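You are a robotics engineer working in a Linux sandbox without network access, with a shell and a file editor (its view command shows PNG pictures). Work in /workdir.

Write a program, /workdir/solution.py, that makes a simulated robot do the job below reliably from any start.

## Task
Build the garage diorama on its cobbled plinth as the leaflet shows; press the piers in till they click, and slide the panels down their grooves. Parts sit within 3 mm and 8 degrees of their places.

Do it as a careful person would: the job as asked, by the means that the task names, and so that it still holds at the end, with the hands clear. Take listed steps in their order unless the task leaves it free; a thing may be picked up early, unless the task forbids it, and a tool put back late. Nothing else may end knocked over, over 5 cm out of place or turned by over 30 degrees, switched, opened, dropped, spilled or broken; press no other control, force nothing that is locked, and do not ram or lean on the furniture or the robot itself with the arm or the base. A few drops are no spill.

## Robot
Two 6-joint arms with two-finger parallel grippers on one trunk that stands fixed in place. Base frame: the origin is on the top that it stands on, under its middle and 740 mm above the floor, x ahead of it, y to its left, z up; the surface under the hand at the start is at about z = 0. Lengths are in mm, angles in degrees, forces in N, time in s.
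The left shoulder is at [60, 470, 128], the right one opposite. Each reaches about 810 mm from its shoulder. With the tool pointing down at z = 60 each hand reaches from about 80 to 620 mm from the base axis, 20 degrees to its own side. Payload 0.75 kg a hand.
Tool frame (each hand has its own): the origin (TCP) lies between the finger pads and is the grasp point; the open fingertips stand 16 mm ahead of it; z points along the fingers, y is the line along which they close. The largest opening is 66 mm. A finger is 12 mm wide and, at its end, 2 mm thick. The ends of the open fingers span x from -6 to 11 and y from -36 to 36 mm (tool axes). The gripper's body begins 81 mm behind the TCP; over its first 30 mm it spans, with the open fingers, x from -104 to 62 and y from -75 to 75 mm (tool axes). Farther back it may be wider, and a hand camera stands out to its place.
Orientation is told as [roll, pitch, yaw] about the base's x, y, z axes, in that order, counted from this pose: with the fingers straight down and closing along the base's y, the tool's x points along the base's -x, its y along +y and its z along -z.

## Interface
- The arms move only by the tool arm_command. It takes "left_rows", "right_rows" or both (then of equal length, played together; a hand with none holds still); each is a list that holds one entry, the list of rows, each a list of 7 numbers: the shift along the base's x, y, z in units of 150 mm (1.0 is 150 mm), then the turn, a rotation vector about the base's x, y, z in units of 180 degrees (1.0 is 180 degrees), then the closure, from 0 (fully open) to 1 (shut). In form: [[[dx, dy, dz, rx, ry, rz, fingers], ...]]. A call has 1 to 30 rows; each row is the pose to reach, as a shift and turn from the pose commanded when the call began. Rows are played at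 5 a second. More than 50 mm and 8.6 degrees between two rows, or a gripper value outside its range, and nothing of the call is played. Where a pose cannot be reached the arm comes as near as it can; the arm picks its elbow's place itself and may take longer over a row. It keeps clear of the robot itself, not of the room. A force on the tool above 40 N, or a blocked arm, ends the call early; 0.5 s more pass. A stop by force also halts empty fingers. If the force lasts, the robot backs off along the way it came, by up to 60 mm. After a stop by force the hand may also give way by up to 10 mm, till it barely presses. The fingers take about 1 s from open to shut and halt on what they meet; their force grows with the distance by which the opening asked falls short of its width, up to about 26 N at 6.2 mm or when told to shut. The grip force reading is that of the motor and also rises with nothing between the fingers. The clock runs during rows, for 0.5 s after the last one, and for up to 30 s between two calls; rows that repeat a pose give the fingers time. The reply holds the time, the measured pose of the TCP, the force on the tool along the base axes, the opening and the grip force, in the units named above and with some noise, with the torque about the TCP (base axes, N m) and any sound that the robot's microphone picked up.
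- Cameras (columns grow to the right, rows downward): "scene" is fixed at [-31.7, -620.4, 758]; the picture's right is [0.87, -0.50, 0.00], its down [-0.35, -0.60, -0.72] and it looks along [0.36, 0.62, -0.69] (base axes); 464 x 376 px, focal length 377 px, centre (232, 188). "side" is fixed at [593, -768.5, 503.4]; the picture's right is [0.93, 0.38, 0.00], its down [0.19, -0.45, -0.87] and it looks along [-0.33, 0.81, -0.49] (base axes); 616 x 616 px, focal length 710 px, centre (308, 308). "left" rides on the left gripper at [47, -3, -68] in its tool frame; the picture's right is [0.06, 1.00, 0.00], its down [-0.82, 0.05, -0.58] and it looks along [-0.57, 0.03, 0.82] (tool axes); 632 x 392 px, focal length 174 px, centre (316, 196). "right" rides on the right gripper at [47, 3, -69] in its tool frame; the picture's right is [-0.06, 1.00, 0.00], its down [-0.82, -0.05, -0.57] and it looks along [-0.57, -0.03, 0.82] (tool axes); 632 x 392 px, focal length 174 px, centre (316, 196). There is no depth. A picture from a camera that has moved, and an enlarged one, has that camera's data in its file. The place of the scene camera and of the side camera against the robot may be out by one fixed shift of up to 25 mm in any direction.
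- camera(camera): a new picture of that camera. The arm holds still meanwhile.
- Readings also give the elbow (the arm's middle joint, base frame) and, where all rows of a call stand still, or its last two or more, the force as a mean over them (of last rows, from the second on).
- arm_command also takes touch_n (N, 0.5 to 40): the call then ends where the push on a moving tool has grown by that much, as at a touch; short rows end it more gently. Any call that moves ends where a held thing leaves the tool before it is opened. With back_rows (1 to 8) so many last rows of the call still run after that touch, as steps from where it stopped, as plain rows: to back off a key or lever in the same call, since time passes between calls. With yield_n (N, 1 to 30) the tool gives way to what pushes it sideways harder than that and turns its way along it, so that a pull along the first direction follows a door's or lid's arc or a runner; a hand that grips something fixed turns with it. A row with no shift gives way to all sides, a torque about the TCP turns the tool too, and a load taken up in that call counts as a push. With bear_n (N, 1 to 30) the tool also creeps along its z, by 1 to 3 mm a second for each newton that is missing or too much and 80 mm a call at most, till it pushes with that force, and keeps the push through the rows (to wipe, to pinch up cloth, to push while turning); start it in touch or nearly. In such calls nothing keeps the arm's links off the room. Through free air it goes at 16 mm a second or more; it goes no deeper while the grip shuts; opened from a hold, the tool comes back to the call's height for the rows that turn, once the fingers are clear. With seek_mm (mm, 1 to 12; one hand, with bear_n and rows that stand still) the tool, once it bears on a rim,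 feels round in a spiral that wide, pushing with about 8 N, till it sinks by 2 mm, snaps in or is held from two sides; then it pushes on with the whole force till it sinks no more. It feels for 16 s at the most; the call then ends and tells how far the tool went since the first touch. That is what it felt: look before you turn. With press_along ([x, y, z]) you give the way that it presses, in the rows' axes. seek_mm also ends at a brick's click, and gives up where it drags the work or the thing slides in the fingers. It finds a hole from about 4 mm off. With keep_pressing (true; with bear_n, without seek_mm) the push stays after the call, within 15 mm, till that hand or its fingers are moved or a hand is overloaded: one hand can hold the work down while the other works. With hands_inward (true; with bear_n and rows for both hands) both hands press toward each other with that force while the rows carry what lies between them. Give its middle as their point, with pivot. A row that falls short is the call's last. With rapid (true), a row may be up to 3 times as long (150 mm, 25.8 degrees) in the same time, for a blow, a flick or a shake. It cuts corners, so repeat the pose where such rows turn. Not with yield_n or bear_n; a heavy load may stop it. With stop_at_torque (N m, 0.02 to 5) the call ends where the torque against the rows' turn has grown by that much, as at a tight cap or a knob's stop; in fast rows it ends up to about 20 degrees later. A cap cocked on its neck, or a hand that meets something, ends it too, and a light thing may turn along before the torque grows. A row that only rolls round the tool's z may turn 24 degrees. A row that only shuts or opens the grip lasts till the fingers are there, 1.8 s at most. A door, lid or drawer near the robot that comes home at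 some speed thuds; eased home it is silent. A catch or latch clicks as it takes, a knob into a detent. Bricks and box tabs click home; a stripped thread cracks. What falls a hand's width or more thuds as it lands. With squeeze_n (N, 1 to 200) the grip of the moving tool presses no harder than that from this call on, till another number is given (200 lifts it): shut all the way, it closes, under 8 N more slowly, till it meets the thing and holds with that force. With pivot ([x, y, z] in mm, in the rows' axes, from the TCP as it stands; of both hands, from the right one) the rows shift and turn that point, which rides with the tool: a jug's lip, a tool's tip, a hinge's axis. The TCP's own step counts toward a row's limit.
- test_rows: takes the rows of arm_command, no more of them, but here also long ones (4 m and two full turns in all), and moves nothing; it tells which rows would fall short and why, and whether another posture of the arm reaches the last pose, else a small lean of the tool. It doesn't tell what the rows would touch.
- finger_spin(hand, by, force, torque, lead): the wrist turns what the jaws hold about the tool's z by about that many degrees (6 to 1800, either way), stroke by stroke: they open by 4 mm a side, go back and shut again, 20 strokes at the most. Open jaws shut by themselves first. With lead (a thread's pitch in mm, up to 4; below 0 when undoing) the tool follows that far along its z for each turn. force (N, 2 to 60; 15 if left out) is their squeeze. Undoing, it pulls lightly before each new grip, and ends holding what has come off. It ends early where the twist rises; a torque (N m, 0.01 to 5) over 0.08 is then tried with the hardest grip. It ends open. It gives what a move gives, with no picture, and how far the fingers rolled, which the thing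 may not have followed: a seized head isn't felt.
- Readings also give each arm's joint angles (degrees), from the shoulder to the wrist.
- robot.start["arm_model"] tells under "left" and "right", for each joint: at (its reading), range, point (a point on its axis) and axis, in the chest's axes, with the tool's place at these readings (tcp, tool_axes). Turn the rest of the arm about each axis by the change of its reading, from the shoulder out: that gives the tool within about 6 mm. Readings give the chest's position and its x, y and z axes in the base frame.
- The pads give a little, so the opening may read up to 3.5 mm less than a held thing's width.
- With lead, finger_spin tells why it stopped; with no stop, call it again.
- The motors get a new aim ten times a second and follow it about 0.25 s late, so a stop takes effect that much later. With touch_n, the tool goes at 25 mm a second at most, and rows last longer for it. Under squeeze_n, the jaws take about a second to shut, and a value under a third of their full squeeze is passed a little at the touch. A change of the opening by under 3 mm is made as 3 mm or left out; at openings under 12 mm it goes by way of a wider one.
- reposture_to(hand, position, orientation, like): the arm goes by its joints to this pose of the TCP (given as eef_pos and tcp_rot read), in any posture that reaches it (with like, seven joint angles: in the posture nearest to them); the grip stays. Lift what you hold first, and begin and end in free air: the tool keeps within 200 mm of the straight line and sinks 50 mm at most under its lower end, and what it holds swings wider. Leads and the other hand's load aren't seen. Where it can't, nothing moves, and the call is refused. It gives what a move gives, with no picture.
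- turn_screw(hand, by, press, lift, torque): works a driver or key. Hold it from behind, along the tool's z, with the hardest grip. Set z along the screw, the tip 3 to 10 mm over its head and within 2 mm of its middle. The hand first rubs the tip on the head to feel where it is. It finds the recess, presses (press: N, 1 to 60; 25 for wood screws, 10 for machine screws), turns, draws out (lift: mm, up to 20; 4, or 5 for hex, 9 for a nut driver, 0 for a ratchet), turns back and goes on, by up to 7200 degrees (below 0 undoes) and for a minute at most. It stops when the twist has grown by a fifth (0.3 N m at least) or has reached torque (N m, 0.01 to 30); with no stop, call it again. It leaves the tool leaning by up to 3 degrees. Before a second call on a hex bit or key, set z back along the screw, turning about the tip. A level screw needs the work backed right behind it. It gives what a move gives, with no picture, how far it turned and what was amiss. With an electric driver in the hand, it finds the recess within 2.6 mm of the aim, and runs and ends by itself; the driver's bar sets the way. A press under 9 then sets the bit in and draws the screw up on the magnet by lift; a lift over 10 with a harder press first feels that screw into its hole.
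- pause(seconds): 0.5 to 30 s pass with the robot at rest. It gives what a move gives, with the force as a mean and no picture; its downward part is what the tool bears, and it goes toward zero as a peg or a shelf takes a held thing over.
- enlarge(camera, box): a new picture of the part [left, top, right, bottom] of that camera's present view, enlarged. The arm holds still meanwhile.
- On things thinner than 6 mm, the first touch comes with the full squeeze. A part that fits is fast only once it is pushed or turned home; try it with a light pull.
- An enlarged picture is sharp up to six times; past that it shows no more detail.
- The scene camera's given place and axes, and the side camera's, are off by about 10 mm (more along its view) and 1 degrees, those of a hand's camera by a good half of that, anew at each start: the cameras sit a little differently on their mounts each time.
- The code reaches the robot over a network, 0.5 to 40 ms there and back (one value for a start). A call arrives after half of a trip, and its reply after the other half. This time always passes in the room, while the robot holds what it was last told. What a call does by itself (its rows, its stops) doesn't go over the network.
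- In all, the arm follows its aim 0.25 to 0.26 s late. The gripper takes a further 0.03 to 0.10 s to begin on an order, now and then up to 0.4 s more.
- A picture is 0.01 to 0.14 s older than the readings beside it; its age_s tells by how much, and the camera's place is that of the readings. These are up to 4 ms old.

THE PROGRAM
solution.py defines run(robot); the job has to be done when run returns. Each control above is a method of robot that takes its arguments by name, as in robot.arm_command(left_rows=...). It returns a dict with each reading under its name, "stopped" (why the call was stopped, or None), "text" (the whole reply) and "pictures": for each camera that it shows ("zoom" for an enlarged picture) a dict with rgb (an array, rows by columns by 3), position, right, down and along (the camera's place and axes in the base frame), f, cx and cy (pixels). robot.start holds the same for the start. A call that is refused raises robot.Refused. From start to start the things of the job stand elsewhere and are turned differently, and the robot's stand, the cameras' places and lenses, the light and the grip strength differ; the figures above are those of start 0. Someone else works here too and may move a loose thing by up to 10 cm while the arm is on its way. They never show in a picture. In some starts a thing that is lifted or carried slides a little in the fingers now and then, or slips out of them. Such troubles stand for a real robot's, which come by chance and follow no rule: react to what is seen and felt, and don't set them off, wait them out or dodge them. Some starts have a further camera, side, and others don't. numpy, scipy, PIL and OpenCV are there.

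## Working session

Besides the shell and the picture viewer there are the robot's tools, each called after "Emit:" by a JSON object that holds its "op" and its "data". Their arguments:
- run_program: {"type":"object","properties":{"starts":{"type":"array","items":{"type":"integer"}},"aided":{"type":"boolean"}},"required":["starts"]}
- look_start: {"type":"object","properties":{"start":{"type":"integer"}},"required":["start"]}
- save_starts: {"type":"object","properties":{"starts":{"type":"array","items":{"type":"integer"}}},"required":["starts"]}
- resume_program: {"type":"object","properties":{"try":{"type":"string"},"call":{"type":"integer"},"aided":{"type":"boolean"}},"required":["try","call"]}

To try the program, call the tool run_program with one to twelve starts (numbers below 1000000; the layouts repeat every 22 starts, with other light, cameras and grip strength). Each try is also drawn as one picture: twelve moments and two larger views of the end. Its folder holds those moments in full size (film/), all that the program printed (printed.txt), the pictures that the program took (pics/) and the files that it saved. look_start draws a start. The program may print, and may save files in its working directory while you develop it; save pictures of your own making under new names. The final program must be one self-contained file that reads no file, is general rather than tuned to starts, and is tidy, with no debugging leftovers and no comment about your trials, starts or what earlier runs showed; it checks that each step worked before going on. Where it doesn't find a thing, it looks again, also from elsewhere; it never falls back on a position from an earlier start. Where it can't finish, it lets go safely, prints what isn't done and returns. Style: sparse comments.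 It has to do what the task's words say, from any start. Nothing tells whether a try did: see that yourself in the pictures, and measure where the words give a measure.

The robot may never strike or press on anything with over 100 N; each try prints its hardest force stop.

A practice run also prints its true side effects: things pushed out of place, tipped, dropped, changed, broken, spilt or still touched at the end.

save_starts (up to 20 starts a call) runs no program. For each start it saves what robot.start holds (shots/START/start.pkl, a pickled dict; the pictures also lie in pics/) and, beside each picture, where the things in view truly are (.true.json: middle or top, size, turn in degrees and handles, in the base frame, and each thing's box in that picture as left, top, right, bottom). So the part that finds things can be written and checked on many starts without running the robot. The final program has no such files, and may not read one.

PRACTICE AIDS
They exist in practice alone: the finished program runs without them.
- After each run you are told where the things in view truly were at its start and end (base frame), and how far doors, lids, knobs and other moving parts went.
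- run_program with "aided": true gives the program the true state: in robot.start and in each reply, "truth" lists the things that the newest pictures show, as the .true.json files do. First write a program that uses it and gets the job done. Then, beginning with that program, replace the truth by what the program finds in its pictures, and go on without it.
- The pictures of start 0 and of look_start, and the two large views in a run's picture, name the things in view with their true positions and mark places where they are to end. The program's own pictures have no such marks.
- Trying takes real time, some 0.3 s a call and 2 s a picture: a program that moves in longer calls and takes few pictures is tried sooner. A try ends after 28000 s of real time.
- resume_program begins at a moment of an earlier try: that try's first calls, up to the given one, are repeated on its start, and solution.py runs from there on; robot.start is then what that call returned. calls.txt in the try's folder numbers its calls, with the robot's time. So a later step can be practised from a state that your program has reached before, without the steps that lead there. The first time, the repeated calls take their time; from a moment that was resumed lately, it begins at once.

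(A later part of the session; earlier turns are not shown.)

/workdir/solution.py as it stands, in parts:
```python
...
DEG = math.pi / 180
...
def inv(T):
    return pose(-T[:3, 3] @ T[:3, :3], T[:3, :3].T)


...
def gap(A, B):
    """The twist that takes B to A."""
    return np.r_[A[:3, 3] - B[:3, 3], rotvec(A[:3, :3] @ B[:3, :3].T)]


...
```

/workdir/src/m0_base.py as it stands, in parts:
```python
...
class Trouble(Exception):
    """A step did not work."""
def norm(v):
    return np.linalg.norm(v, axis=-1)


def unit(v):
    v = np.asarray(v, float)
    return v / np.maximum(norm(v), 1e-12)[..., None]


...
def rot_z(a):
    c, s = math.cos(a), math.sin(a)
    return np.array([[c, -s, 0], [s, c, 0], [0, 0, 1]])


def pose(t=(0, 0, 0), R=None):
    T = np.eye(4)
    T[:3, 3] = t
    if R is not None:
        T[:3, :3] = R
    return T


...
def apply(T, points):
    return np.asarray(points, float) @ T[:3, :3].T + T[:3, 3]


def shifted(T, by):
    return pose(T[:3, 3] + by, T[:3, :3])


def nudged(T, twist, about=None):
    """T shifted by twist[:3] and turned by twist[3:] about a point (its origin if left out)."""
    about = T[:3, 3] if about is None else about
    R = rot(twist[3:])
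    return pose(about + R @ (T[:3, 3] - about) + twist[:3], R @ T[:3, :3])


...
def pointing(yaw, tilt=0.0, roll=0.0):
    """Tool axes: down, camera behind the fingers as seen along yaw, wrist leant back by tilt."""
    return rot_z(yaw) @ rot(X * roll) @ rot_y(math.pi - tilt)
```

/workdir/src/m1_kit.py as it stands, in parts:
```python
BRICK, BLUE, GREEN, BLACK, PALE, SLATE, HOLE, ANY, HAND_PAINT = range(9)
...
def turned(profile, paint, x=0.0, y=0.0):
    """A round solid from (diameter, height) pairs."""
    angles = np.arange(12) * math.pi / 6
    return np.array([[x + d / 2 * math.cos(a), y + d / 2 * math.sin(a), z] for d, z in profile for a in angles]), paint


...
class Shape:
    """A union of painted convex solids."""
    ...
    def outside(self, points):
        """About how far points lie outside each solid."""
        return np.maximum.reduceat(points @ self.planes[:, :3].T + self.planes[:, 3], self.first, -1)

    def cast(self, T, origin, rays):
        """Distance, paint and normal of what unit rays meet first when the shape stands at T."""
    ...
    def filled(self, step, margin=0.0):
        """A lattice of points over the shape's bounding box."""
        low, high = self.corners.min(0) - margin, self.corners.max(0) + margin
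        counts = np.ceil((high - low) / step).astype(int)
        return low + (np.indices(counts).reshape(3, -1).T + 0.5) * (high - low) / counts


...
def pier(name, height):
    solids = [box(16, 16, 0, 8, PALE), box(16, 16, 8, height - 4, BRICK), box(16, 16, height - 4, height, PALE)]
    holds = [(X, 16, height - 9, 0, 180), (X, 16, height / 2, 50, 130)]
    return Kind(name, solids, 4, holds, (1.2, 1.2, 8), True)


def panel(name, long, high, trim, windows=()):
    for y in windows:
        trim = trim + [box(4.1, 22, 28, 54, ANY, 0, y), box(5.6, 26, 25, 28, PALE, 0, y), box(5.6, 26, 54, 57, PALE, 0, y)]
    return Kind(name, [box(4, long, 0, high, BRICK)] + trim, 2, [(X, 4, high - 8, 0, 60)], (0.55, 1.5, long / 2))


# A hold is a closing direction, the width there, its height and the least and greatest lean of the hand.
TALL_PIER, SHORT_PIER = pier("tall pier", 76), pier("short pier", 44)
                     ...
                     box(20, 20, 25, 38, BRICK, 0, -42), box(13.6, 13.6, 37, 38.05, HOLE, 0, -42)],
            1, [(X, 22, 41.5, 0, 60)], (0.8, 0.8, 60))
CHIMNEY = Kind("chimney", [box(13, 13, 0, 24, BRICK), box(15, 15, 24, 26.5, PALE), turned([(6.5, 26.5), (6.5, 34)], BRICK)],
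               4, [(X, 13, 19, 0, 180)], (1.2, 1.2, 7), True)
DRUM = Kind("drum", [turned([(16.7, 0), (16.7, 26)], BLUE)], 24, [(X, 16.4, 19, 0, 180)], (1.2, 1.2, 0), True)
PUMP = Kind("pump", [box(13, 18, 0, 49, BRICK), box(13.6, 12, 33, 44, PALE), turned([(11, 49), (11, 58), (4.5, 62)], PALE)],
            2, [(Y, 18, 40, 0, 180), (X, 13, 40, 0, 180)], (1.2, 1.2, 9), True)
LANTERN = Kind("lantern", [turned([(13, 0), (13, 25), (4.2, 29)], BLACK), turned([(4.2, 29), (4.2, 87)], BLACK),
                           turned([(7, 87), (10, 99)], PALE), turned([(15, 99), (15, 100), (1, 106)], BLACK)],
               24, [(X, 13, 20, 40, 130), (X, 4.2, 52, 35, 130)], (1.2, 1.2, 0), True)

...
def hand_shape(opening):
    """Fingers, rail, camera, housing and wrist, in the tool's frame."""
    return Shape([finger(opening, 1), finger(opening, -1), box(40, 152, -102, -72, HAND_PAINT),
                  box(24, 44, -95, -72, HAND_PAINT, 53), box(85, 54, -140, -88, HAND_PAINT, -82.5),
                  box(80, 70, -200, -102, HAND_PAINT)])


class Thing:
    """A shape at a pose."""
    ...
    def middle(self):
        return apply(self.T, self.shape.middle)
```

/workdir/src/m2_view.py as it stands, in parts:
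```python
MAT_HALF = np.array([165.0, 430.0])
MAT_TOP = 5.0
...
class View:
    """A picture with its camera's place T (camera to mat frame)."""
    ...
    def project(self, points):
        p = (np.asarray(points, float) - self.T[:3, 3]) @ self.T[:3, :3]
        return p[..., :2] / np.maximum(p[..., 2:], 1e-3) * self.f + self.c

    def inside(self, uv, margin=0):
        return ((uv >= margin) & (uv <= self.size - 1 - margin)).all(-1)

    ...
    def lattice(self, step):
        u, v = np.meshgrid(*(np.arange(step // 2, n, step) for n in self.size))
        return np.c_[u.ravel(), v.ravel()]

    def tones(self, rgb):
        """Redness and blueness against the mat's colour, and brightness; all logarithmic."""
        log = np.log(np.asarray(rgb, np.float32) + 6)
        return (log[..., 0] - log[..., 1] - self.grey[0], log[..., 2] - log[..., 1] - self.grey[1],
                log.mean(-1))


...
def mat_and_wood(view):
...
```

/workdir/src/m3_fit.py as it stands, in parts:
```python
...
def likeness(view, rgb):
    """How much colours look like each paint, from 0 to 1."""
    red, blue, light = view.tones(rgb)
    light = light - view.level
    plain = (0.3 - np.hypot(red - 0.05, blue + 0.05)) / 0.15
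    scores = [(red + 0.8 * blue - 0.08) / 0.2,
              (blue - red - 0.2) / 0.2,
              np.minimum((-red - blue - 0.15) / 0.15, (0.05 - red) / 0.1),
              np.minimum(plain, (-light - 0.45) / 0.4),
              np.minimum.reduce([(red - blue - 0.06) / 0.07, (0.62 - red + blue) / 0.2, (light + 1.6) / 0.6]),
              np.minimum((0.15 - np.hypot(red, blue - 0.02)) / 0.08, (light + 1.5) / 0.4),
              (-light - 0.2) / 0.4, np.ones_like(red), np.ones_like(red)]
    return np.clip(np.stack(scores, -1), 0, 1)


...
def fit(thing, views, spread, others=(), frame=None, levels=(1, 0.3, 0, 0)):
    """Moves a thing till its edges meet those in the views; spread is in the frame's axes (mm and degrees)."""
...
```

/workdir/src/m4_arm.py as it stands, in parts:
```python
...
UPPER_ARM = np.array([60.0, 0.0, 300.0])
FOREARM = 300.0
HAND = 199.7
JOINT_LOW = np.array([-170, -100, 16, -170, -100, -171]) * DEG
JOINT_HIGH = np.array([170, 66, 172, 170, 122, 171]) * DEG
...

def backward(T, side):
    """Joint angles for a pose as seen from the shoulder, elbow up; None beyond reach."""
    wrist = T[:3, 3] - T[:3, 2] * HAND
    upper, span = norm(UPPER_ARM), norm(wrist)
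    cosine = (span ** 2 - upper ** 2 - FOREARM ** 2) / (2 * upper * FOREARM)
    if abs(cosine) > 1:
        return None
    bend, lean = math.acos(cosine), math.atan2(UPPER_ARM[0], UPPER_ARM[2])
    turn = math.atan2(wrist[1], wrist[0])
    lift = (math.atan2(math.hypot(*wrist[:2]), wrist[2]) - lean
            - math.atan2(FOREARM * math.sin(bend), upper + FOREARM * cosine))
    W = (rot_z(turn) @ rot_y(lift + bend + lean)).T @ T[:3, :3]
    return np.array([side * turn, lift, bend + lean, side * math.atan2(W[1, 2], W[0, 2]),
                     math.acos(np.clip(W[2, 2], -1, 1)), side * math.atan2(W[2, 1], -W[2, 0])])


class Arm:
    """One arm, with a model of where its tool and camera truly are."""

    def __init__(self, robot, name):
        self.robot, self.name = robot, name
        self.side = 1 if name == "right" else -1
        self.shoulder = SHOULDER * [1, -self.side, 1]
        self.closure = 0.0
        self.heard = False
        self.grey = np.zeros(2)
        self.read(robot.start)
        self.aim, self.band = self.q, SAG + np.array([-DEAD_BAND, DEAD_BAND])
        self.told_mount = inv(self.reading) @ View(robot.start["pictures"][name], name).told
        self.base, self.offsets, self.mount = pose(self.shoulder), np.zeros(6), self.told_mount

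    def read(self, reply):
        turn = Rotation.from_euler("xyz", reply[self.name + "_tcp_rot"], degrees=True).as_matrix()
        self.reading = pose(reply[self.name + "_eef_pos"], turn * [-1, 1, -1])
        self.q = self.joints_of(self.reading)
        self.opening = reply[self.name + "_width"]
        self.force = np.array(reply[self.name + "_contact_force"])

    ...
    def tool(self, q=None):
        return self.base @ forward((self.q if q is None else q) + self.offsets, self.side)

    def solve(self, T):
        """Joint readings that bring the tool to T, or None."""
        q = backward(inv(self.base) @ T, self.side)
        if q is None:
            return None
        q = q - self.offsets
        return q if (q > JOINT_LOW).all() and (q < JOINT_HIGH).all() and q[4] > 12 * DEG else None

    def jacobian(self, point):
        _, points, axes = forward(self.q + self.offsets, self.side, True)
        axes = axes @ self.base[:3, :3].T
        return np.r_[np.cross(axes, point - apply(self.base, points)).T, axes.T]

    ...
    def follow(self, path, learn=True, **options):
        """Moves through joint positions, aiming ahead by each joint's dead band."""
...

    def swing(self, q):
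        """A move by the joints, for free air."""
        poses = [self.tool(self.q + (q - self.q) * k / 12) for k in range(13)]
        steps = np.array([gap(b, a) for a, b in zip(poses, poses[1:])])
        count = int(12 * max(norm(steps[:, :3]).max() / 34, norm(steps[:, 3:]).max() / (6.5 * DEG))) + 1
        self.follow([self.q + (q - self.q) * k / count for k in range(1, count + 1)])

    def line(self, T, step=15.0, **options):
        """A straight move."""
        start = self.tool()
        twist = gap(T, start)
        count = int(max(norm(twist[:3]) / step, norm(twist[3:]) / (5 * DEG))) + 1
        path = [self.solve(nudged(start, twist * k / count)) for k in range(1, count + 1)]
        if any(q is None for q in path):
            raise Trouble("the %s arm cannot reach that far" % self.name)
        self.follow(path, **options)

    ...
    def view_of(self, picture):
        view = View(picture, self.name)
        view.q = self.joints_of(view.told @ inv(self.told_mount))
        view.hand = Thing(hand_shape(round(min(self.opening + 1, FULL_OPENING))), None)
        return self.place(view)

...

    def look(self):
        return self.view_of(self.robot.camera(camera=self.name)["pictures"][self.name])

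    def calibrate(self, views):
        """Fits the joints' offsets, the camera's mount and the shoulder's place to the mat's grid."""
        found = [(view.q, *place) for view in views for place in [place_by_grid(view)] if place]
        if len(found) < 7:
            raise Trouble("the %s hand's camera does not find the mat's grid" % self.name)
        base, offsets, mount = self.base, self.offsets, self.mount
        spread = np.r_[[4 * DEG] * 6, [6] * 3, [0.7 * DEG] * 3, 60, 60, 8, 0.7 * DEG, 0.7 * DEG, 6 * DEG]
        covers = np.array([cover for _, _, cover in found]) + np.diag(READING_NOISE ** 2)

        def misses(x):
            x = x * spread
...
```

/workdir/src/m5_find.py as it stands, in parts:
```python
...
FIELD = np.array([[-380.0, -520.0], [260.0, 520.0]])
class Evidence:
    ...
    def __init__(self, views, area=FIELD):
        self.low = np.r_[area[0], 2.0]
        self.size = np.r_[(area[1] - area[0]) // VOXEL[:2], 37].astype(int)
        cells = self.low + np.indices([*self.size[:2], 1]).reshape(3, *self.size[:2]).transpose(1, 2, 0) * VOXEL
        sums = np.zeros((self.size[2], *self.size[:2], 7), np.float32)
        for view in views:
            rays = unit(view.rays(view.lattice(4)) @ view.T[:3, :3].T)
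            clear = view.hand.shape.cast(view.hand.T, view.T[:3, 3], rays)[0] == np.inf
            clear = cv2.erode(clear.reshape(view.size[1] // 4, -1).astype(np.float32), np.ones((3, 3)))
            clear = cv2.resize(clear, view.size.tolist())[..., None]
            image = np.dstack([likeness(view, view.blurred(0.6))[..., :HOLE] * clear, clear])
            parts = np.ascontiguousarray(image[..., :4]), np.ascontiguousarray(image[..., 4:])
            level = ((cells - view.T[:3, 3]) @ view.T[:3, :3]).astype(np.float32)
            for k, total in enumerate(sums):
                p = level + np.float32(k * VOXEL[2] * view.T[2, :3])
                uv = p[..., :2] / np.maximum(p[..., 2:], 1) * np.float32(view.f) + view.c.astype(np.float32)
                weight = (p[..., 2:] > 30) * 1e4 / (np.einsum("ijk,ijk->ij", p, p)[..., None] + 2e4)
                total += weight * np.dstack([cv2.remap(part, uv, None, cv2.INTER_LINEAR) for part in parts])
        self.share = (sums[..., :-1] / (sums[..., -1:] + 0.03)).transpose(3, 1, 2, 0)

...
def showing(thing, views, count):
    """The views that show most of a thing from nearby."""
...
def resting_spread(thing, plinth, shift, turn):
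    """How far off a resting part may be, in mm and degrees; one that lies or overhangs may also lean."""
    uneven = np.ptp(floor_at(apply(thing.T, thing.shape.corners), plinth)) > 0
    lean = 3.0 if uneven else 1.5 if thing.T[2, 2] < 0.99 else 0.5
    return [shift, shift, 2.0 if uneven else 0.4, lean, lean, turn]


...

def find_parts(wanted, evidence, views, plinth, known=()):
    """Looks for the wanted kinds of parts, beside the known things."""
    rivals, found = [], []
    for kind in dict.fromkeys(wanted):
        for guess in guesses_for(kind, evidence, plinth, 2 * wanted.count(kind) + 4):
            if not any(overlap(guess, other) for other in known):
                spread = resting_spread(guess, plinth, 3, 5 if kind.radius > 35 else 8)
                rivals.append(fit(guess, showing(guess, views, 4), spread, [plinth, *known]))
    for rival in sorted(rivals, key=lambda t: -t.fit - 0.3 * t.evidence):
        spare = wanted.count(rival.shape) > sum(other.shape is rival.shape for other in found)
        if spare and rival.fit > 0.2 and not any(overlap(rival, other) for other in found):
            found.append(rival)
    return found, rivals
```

View /workdir/v/a.png

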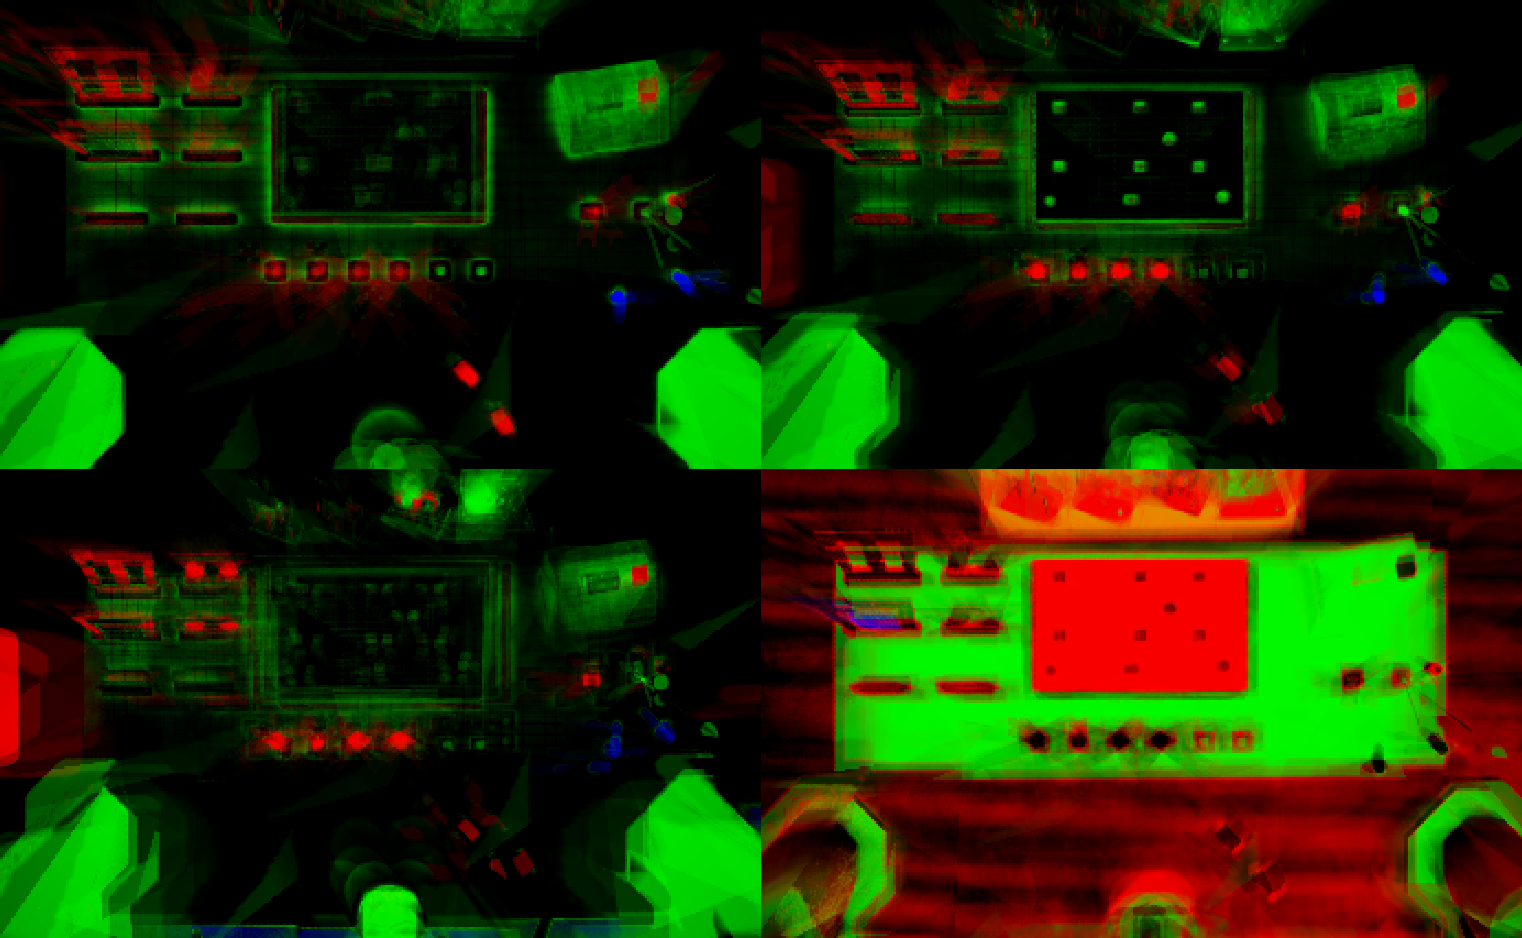

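```bash
cd /workdir && python3 - <<'E'
s=open('src/m4_arm.py').read()
a=s.index('def backward('); b=s.index('class Arm:')
s=s[:a]+'''def backward(T, side):
    """Joint angles for poses as seen from the shoulder, elbow up; NaN beyond reach."""
    wrist = T[..., :3, 3] - T[..., :3, 2] * HAND
    x, y, z = np.moveaxis(wrist, -1, 0)
    upper, lean = norm(UPPER_ARM), math.atan2(UPPER_ARM[0], UPPER_ARM[2])
    cosine = (norm(wrist) ** 2 - upper ** 2 - FOREARM ** 2) / (2 * upper * FOREARM)
    bend = np.arccos(np.where(np.abs(cosine) <= 1, cosine, np.nan))
    turn = np.arctan2(y, x)
    lift = np.arctan2(np.hypot(x, y), z) - lean - np.arctan2(FOREARM * np.sin(bend), upper + FOREARM * cosine)
    c, s, cp, sp = np.cos(turn), np.sin(turn), np.cos(lift + bend + lean), np.sin(lift + bend + lean)
    fore = np.stack([c * cp, s * cp, -sp, -s, c, 0 * c, c * sp, s * sp, cp], -1).reshape(*c.shape, 3, 3)
    W = fore @ T[..., :3, :3]
    return np.stack([side * turn, lift, bend + lean, side * np.arctan2(W[..., 1, 2], W[..., 0, 2]),
                     np.arccos(np.clip(W[..., 2, 2], -1, 1)), side * np.arctan2(W[..., 2, 1], -W[..., 2, 0])], -1)


'''+s[b:]
a=s.index('    def solve(self'); b=s.index('    def jacobian(')
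s=s[:a]+'''    def joints_for(self, T):
        return backward(inv(self.base) @ T, self.side) - self.offsets

    def solve(self, T):
        """Joint readings that bring the tool to T."""
        q = self.joints_for(T)
        if not ((q > JOINT_LOW) & (q < JOINT_HIGH)).all():
            raise Trouble("the %s arm cannot reach that far" % self.name)
        return q

    def strain(self, poses):
        """A cost that grows toward the joints' limits, the stretched arm and the straight wrist."""
        q = self.joints_for(poses)
        room = np.minimum(q - JOINT_LOW, JOINT_HIGH - q) / DEG
        room[..., 2] = np.minimum(room[..., 2], (q[..., 2] + self.offsets[2] - JOINT_LOW[2]) / DEG)
        cost = (np.maximum(1 - room / [20, 15, 45, 20, 25, 20], 0) ** 2).sum(-1)
        return np.where((room > [3, 4, 9, 5, 4, 4]).all(-1), 1.5 * cost, np.inf)

'''+s[b:]
s=s.replace('''        path = [self.solve(nudged(start, twist * k / count)) for k in range(1, count + 1)]
        if any(q is None for q in path):
            raise Trouble("the %s arm cannot reach that far" % self.name)
        self.follow(path, **options)''','''        self.follow([self.solve(nudged(start, twist * k / count)) for k in range(1, count + 1)], **options)''')
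s=s.replace("JOINT_LOW = np.array([-170, -100, 16, -170, -100, -171]) * DEG","JOINT_LOW = np.array([-170, -100, 16, -170, 14, -171]) * DEG")
a=s.index('    def swing(self'); b=s.index('    def line(self')
s=s[:a]+'''    def sweep(self, a, b):
        """Joint positions from a to b, a row apart."""
        poses = [self.tool(a + (b - a) * k / 8) for k in range(9)]
        steps = np.array([gap(after, before) for before, after in zip(poses, poses[1:])])
        count = int(8 * max(norm(steps[:, :3]).max() / 34, norm(steps[:, 3:]).max() / (6.5 * DEG))) + 1
        return [a + (b - a) * k / count for k in range(1, count + 1)]

    def swing(self, q):
        """A move by the joints, for free air."""
        self.follow(self.sweep(self.q, q))

    def raised(self, q, by):
        """The joints for a tool so much higher, drawn in toward the shoulder where it must be."""
        T = self.tool(q)
        inward = unit((self.base[:3, 3] - T[:3, 3]) * [1, 1, 0])
        poses = np.array([shifted(T, by * Z + inward * k) for k in np.linspace(0, by, 9)])
        costs = self.strain(poses) + np.linspace(0, 1.5, 9)
        return self.joints_for(poses[costs.argmin()]) if by > 0 and costs.min() < np.inf else q

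'''+s[b:]
s=s.replace('''    def look(self):
        return self.view_of(self.robot.camera(camera=self.name)["pictures"][self.name])
''','''    def look(self):
        return self.view_of(self.robot.camera(camera=self.name)["pictures"][self.name])

    def look_at(self, points):
        """An enlarged picture of some points."""
        lens = self.lens
        lens.T = self.tool() @ self.mount
        uv = np.clip(lens.project(points), 0, lens.size)
        size = lens.size * np.clip((1.15 * np.ptp(uv, axis=0) / lens.size).max() + 0.04, 1 / 5, 1)
        corner = np.clip((uv.min(0) + uv.max(0) - size) / 2, 0, lens.size - size)
        reply = self.robot.enlarge(camera=self.name, box=[*corner.tolist(), *(corner + size).tolist()])
        return self.view_of(reply["pictures"]["zoom"])
''')
s=s.replace('''        self.told_mount = inv(self.reading) @ View(robot.start["pictures"][name], name).told
''','''        self.lens = View(robot.start["pictures"][name], name)
        self.told_mount = inv(self.reading) @ self.lens.told
''')
open('src/m4_arm.py','w').write(s)

s=open('src/m3_fit.py').read()
s=s.replace("scores = [(red + 0.8 * blue - 0.08) / 0.2,","scores = [np.minimum((red - 0.15) / 0.15, (red + 0.8 * blue - 0.01) / 0.12),")
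s=s.replace("(0.62 - red + blue) / 0.2","(0.56 - red + blue) / 0.15")
open('src/m3_fit.py','w').write(s)

s=open('src/m1_kit.py').read()
s=s.replace("1, [(X, 22, 41.5, 0, 60)], (0.8, 0.8, 60))","1, [(s * X, 22, (0, 12, 41), 0, 60) for s in (1, -1)], (0.8, 0.8, 60))")
s=s.replace("holds = [(X, 16, height - 9, 0, 180), (X, 16, height / 2, 50, 130)]","holds = [(X, 16, (height - 9) * Z, 0, 130), (X, 16, height / 2 * Z, 50, 130)]")
s=s.replace("[(X, 4, high - 8, 0, 60)]","[(X, 4, (high - 8) * Z, 0, 60)]")
s=s.replace("[(X, 13, 19, 0, 180)]","[(X, 13, 18 * Z, 0, 130)]").replace("[(X, 16.4, 19, 0, 180)]","[(X, 16.4, 18.5 * Z, 0, 130)]")
s=s.replace("[(Y, 18, 40, 0, 180), (X, 13, 40, 0, 180)]","[(Y, 18, 39 * Z, 0, 130), (X, 13, 39 * Z, 0, 130)]")
s=s.replace("[(X, 13, 20, 40, 130), (X, 4.2, 52, 35, 130)]","[(X, 13, 20 * Z, 35, 130), (X, 4.2, 52 * Z, 30, 130)]")
s=s.replace("the width there, its height and","the width there, its place and")
open('src/m1_kit.py','w').write(s)
E
cat > src/m6_plan.py <<'E'


MAP_LOW, MAP_CELL, MAP_SIZE = np.array([-540.0, -780.0]), 1.5, (640, 1040)
MARGINS = (1.5, 4.0, 9.0, 18.0)
FINGER_COSTS, BODY_COSTS, TRAVEL_COSTS = (np.inf, 0.4, 0.1, 0), (np.inf, np.inf, 1.0, 0.3), (np.inf, 20, 4, 0.5)
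PAD_MIDDLE, FINGERTIP = 2.3, 16.0
ARM_BASE = Shape([turned([(230, 0), (230, 50)], HAND_PAINT), turned([(170, 0), (170, 240)], HAND_PAINT)])
MAST = Shape([turned([(105, 0), (105, 45)], HAND_PAINT), turned([(70, 0), (70, 900)], HAND_PAINT)])


def map_points():
    return MAP_LOW + np.indices(MAP_SIZE).transpose(1, 2, 0) * MAP_CELL


def map_index(points):
    cells = np.clip(((points[..., :2] - MAP_LOW) / MAP_CELL + 0.5).astype(np.int32), 0, np.array(MAP_SIZE) - 1)
    return cells[..., 0] * MAP_SIZE[1] + cells[..., 1]


def disc(radius):
    return cv2.getStructuringElement(cv2.MORPH_ELLIPSE, (2 * round(radius / MAP_CELL) + 1,) * 2)


def bare_ground(views):
    """Where some view shows the bare mat or the bare table."""
    points = map_points()[::2, ::2]
    beyond = (np.abs(points) - MAT_HALF).max(2)
    points, bare = np.dstack([points, MAT_TOP * (beyond < 0)]), np.abs(beyond) < 4
    for view in views:
        clear = view.clear()[..., None] > 0.9
        masks = cv2.erode((np.dstack(mat_and_wood(view)) & clear).astype(np.uint8), np.ones((3, 3)))
        seen = cv2.remap(masks, view.project(points).astype(np.float32), None, cv2.INTER_NEAREST)
        bare |= (np.where(beyond < 0, seen[..., 0], seen[..., 1]) > 0) & (unit(points - view.T[:3, 3])[..., 2] < -0.3)
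    return cv2.morphologyEx(bare.astype(np.uint8).repeat(2, 0).repeat(2, 1), cv2.MORPH_CLOSE, disc(3)) > 0


class Terrain:
    """The height of all that stands on the table, widened by several margins."""

    def __init__(self, things, ground):
        height = ground.copy()
        for thing in things:
            corners = apply(thing.T, thing.shape.corners)
            low, high = (divmod(map_index(p), MAP_SIZE[1]) for p in (corners.min(0) - 2, corners.max(0) + 2))
            patch = height[low[0]:high[0] + 1, low[1]:high[1] + 1]
            points = MAP_LOW + (np.indices(patch.shape).reshape(2, -1).T + low) * MAP_CELL
            eye = np.r_[thing.middle[:2], 1e5]
            rays = unit(np.c_[points, np.zeros(len(points))] - eye)
            np.maximum(patch, (eye[2] + thing.shape.cast(thing.T, eye, rays)[0] * rays[:, 2]).reshape(patch.shape), patch)
        self.levels = [(cv2.dilate(height, disc(margin)) + margin).ravel() for margin in MARGINS]

    def cost(self, poses, points, prices):
        """For each pose, the price of the least margin that the points fall within."""
        world = np.einsum("nij,pj->npi", poses[:, :3, :3].astype(np.float32), points.astype(np.float32), optimize=True)
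        world += poses[:, None, :3, 3].astype(np.float32)
        index, cost, near = map_index(world), np.zeros(len(poses)), np.arange(len(poses))
        for level, price in zip(self.levels[::-1], prices[::-1]):
            near = near[(world[near, :, 2] < level[index[near]]).any(1)]
            cost[near] = price
        return cost

    def hand_cost(self, poses, opening):
        fingers, body = hand_points(opening)
        cost = self.cost(poses, body, BODY_COSTS)
        free = cost < np.inf
        cost[free] += self.cost(poses[free], fingers, FINGER_COSTS)
        return cost


@functools.lru_cache(None)
def hand_points(opening):
    """Points on the fingers, and points on and in the rest of the hand."""
    fingers, body = (Shape(solids) for solids in (hand_shape(opening).solids[:2], hand_shape(opening).solids[2:]))
    inner = body.filled(22.0)
    return (np.r_[fingers.corners, fingers.marks[::4, 0]],
            np.r_[body.corners, body.marks[::4, 0], inner[body.outside(inner).min(1) < 0]])


class Grasps:
    """The ways to hold a kind of part, as poses of the tool in the part's frame."""

    def __init__(self, kind):
        rows = []
        for across, width, point, least, most in kind.holds:
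            opening = int(max(width, min(np.ptp(kind.corners @ across), 22)) + 13)
            closed = np.concatenate(hand_points(round(width)))
            for lean, beyond in itertools.product(np.arange(-most, most + 1, 7.5 if most > 60 else 5), (7.5, 4.5)):
                R = pointing(math.atan2(-across[0], across[1]), lean * DEG)
                G = pose(point - R @ [PAD_MIDDLE, 0, FINGERTIP - beyond], R)
                if abs(lean) >= least and kind.outside(apply(G, closed)).min() > -1.3:
                    rows.append((G, width, opening, 0.4 * (beyond < 5)))
        self.poses, self.widths, self.openings, self.costs = (np.array(column) for column in zip(*rows))
        self.turns = np.array([pose(R=rot_z(2 * math.pi * k / kind.turns)) for k in range(kind.turns)])
        self.kind = kind

    def headroom(self, T, tools):
        """How far the tool must rise for its fingertips to clear the part."""
        return np.maximum(apply(T, self.kind.corners)[:, 2].max() - tools[..., 2, 3] + FINGERTIP + 8, 22)

    def prices(self, arm, T, terrain, rise=0.0, fussy=1.0):
        """The cost of each grasp of a part at T, for each of the part's like turns."""
        tools = T @ self.turns[:, None] @ self.poses
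        above = tools.copy()
        above[..., 2, 3] += np.maximum(self.headroom(T, tools), rise)
        lean = np.arccos(np.clip(-tools[..., 2, 2], -1, 1)) / DEG
        askew = np.abs(tools[..., 2, 1])
        cost = np.maximum(arm.strain(tools), arm.strain(above)) + self.costs / 2 + fussy * (lean / 60) ** 2 + 6 * askew
        cost += 0.5 * np.maximum(tools[..., 2, 0], 0)
        cost[(lean > 76) | (askew > askew.min(0).max() + 0.1) | (askew > 0.6)] = np.inf
        for opening in set(self.openings):
            these = (cost < np.inf) & (self.openings == opening)
            cost[these] += terrain.hand_cost(tools[these], opening)
        return cost


grasps_of = functools.lru_cache(None)(Grasps)


class Move:
    """One arm's carrying of a part to a pose, with the tool at grasp in the part's frame."""

    def __init__(self, arm, grasps, index, turn, target, final):
        self.arm, self.target, self.final = arm, target, final
        self.grasp, self.turn = grasps.poses[index], turn
        self.width, self.opening = grasps.widths[index], grasps.openings[index]
        self.key = arm.name, index


def plan(arms, part, goal, entry, terrain, stations, avoid=()):
    """The first move of the cheapest way to bring a part to its goal, if need be by setting it down between."""
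    grasps = grasps_of(part.shape)

    def prices(T, *more):
        table = np.array([grasps.prices(arm, T, terrain, *more) for arm in arms])
        for name, index in avoid:
            table[[arm.name for arm in arms].index(name), :, index] += 1.5
        return table.min(1), table.argmin(1)

    (source, source_turn), stops = prices(part.T), [(goal, *prices(goal, entry + 14, 2.0))]
    onward = stops[0][1][None]
    if (source + onward).min() > 5:
        stops += [(T, *prices(T)) for T in stations()]
        costs = np.array([cost for _, cost, _ in stops])
        onward = np.where(np.arange(len(stops))[:, None, None] == 0, costs, np.inf)
        for _ in range(3):
            onward[1:] = costs[1:] + (costs[1:] + onward.min(0)).min((1, 2), keepdims=True) + 1.5
    total = source + onward
    stop, side, index = np.unravel_index(total.argmin(), total.shape)
    if total.min() == np.inf:
        return None
    T, _, turn = stops[stop]
    move = Move(arms[side], grasps, index, grasps.turns[source_turn[side, index]], T @ grasps.turns[turn[side, index]], stop == 0)
    move.cost = total.min()
    return move


def travel(arm, q, terrain, load=None):
    """Moves up, across and down to joint positions, clear of the terrain; load is points that the tool carries."""
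    points = np.concatenate([*hand_points(round(arm.opening)), *([] if load is None else [load])])
    ends = np.array([arm.tool(), arm.tool(q)])
    options = []
    for height in (-1, 30, 70, 120, 180):
        top = ends[:, 2, 3].max() + height if height > 0 else 0
        stops = [arm.q, arm.raised(arm.q, top - ends[0, 2, 3]), arm.raised(q, top - ends[1, 2, 3]), q]
        path = [p for a, b in zip(stops, stops[1:]) if b is not a for p in arm.sweep(a, b)]
        poses = np.array([arm.tool(a + (b - a) * k / 3) for a, b in zip([arm.q, *path], path) for k in (1, 2, 3)])
        aside = norm((poses[:, None] - ends)[..., :2, [0, 2, 3]] * [60, 100, 1]).max(-1).min(1) > 5
        cost = terrain.cost(poses[aside], points, TRAVEL_COSTS).max(initial=0)
        options.append((cost + height / 200, path))
        if cost == 0:
            break
    cost, path = min(options, key=lambda option: option[0])
    if cost == np.inf:
        raise Trouble("the %s arm finds no free way" % arm.name)
    arm.follow(path)


def sight(eyes, lens, clear, points):
    """For cameras and points: how well each is seen, and from which of six sides."""
    local = np.einsum("npi,nij->npj", points - eyes[:, None, :3, 3], eyes[:, :3, :3])
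    uv = local[..., :2] / np.maximum(local[..., 2:], 1) * lens.f + lens.c
    u, v = np.moveaxis(np.clip(uv, 0, lens.size - 1).astype(int), -1, 0)
    way = unit(points - eyes[:, None, :3, 3])
    worth = lens.inside(uv, 6) * clear[v, u] * np.minimum(200 / norm(local), 1.2) * np.clip(-way[..., 2] * 2.5 - 0.5, 0, 1)
    worth *= np.clip(0.4 + 1.5 * norm(way[..., :2]), 0, 1)
    return worth, (np.arctan2(way[..., 1], way[..., 0]) * 3 / math.pi % 6).astype(int) % 6


def viewpoints(arm, points, terrain, views, count):
    """Joint positions from which the hand's camera adds most to what the views show of some points."""
    seen, index = np.zeros((len(points), 6)), np.arange(len(points))
    for view in views:
        worth, side = (a[0] for a in sight(view.T[None], view, view.clear(), points))
        seen[index, side] = np.maximum(seen[index, side], worth)
    low, high = np.maximum(points.min(0)[:2] - 130, FIELD[0]), np.minimum(points.max(0)[:2] + 130, FIELD[1])
    turns = [pointing(yaw * DEG, tilt * DEG) for yaw in range(0, 360, 45) for tilt in (0, 25)]
    poses = np.array([pose((x, y, z), R) for x in np.arange(low[0], high[0], 65) for y in np.arange(low[1], high[1], 65)
                      for z in (130, 165, 200) for R in turns])
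    poses = poses[arm.strain(poses) < 1]
    poses = poses[terrain.cost(poses, np.concatenate(hand_points(66)), TRAVEL_COSTS) == 0]
    arm.lens.T, arm.lens.hand = arm.mount, Thing(hand_shape(66), np.eye(4))
    worth, side = sight(poses @ arm.mount, arm.lens, arm.lens.clear(), points)
    chosen = []
    for _ in range(count if len(poses) else 0):
        gain = np.maximum(worth - seen[index, side], 0)
        best = (np.exp(-seen.sum(1)) * (1 - np.exp(-gain))).sum(1).argmax()
        if gain[best].max() > 0.1:
            seen[index, side[best]] += gain[best]
            chosen.append(arm.joints_for(poses[best]))
    tour = [arm.q]
    while chosen:
        tour.append(chosen.pop(int(norm(np.array(chosen) - tour[-1]).argmin())))
    return tour[1:]
E
python3 - <<'E'
s=open('/workdir/src/m2_view.py').read()
s=s.replace('''    def tones(self, rgb):''','''    def clear(self):
        """A mask of the pixels that the hand leaves free."""
        rays = unit(self.rays(self.lattice(4)) @ self.T[:3, :3].T)
        free = self.hand.shape.cast(self.hand.T, self.T[:3, 3], rays)[0] == np.inf
        free = cv2.erode(free.reshape((self.size[1] + 1) // 4, -1).astype(np.float32), np.ones((3, 3)))
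        return cv2.resize(free, self.size.tolist())

    def tones(self, rgb):''')
open('/workdir/src/m2_view.py','w').write(s)
s=open('/workdir/src/m5_find.py').read()
a=s.index("            rays = unit(view.rays(view.lattice(4))"); b=s.index("            image = np.dstack")
s=s[:a]+"            clear = view.clear()[..., None]\n"+s[b:]
s=s.replace('''                spread = resting_spread(guess, plinth, 3, 5 if kind.radius > 35 else 8)
                rivals.append(fit(guess, showing(guess, views, 4), spread, [plinth, *known]))''','''                rivals.append(fit_any_turn(guess, showing(guess, views, 4), plinth, known))''')
s=s.replace('''def find_parts(''','''def fit_any_turn(guess, views, plinth, known):
    """Fits a part whose turn the evidence leaves in doubt."""
    kind, spread = guess.shape, resting_spread(guess, plinth, 3, 7)
    turns = [0]
    if guess.T[2, 2] < 0.5:
        turns = [0, -20, 20]
    elif kind.turns < 24 and np.ptp(kind.corners[:, 1]) < 30:
        turns = np.arange(0, 360 / kind.turns, 22.5)
    tries = [Thing(kind, nudged(guess.T, np.r_[0, 0, 0, 0, 0, turn * DEG], guess.middle)) for turn in turns]
    guess.T = max((fit(t, views, spread, [plinth, *known], levels=(1,)) for t in tries), key=lambda t: t.fit).T
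    return fit(guess, views, spread, [plinth, *known], levels=(0.5, 0, 0))


def find_parts(''')
open('/workdir/src/m5_find.py','w').write(s)
E
python3 dev/t_find.py 018_start0 018_start3 018_start7
```

```text
018_start0 t 8.2 13.8 plinth [44.98  0.14 -0.23] -0.02 0.73 n 15
    ?? short pier [-315.56 -166.97    8.02] [ 0.87  0.49 -0.02] 0.51/0.54
    ?? short pier [-248.62 -116.63    8.42] [-0.7  -0.71  0.06] 0.43/0.59
    roof 0.37/1.22 tall pi 0.48/0.60 tall pi 0.48/0.57 chimney 0.52/0.43 tall pi 0.49/0.52 drum 0.48/0.50 drum 0.45/0.59 tall pi 0.45/0.53 door pa 0.47/0.47 pump 0.41/0.49 short w 0.42/0.23 short w 0.40/0.25 long wi 0.41/0.19
    missed [('yard panel', array([-40., 355.,  23.])), ('yard panel', array([-40., 235.,  23.])), ('lantern', array([ -30., -360.,   58.]))]
    losers chimney[-326 -171    8]0.45/0.46 short p[-251 -119    8]0.39/0.58 drum[-126 -415   13]0.39/0.53 drum[-127 -415   10]0.39/0.48
018_start3 t 7.7 12.8 plinth [45.06  0.23 -0.05] -0.09 0.72 n 15
    ?? short pier [-286.23 -329.4     8.58] [ 0.21  0.97 -0.1 ] 0.48/0.56
    roof 0.46/1.36 drum 0.52/0.63 drum 0.52/0.60 lantern 0.55/0.46 tall pi 0.51/0.59 chimney 0.50/0.57 pump 0.50/0.53 tall pi 0.44/0.51 tall pi 0.43/0.51 tall pi 0.38/0.53 door pa 0.35/0.46 short w 0.37/0.25 long wi 0.33/0.18 short w 0.30/0.23
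    missed [('yard panel', array([-40., 355.,  23.])), ('yard panel', array([-40., 235.,  23.]))]
    losers short p[-286 -327    8]0.42/0.55 roof[ 101 -342   30]0.20/1.15 chimney[-287 -339    8]0.36/0.47 roof[ 138 -336   26]0.16/1.01
018_start7 t 7.0 13.3 plinth [45.2   0.12 -0.03] -0.04 0.79 n 15
    ?? short pier [-154.27 -366.1    12.58] [-0.14 -0.99  0.09] 0.54/0.52
    ?? short pier [-237.03   18.34    7.98] [ 0.86 -0.51 -0.01] 0.44/0.60
    roof 0.47/1.35 chimney 0.63/0.48 tall pi 0.56/0.57 tall pi 0.52/0.59 drum 0.52/0.59 drum 0.53/0.51 door pa 0.52/0.53 tall pi 0.53/0.52 tall pi 0.50/0.56 pump 0.41/0.57 short w 0.46/0.25 long wi 0.45/0.20 short w 0.43/0.21
    missed [('yard panel', array([-40., 355.,  23.])), ('yard panel', array([-40., 235.,  23.])), ('lantern', array([ -30., -360.,   58.]))]
    losers drum[-188 -103    8]0.54/0.48 drum[-188 -104    8]0.57/0.37 short p[-235   17    8]0.44/0.58 roof[  93 -330   29]0.22/1.14
```

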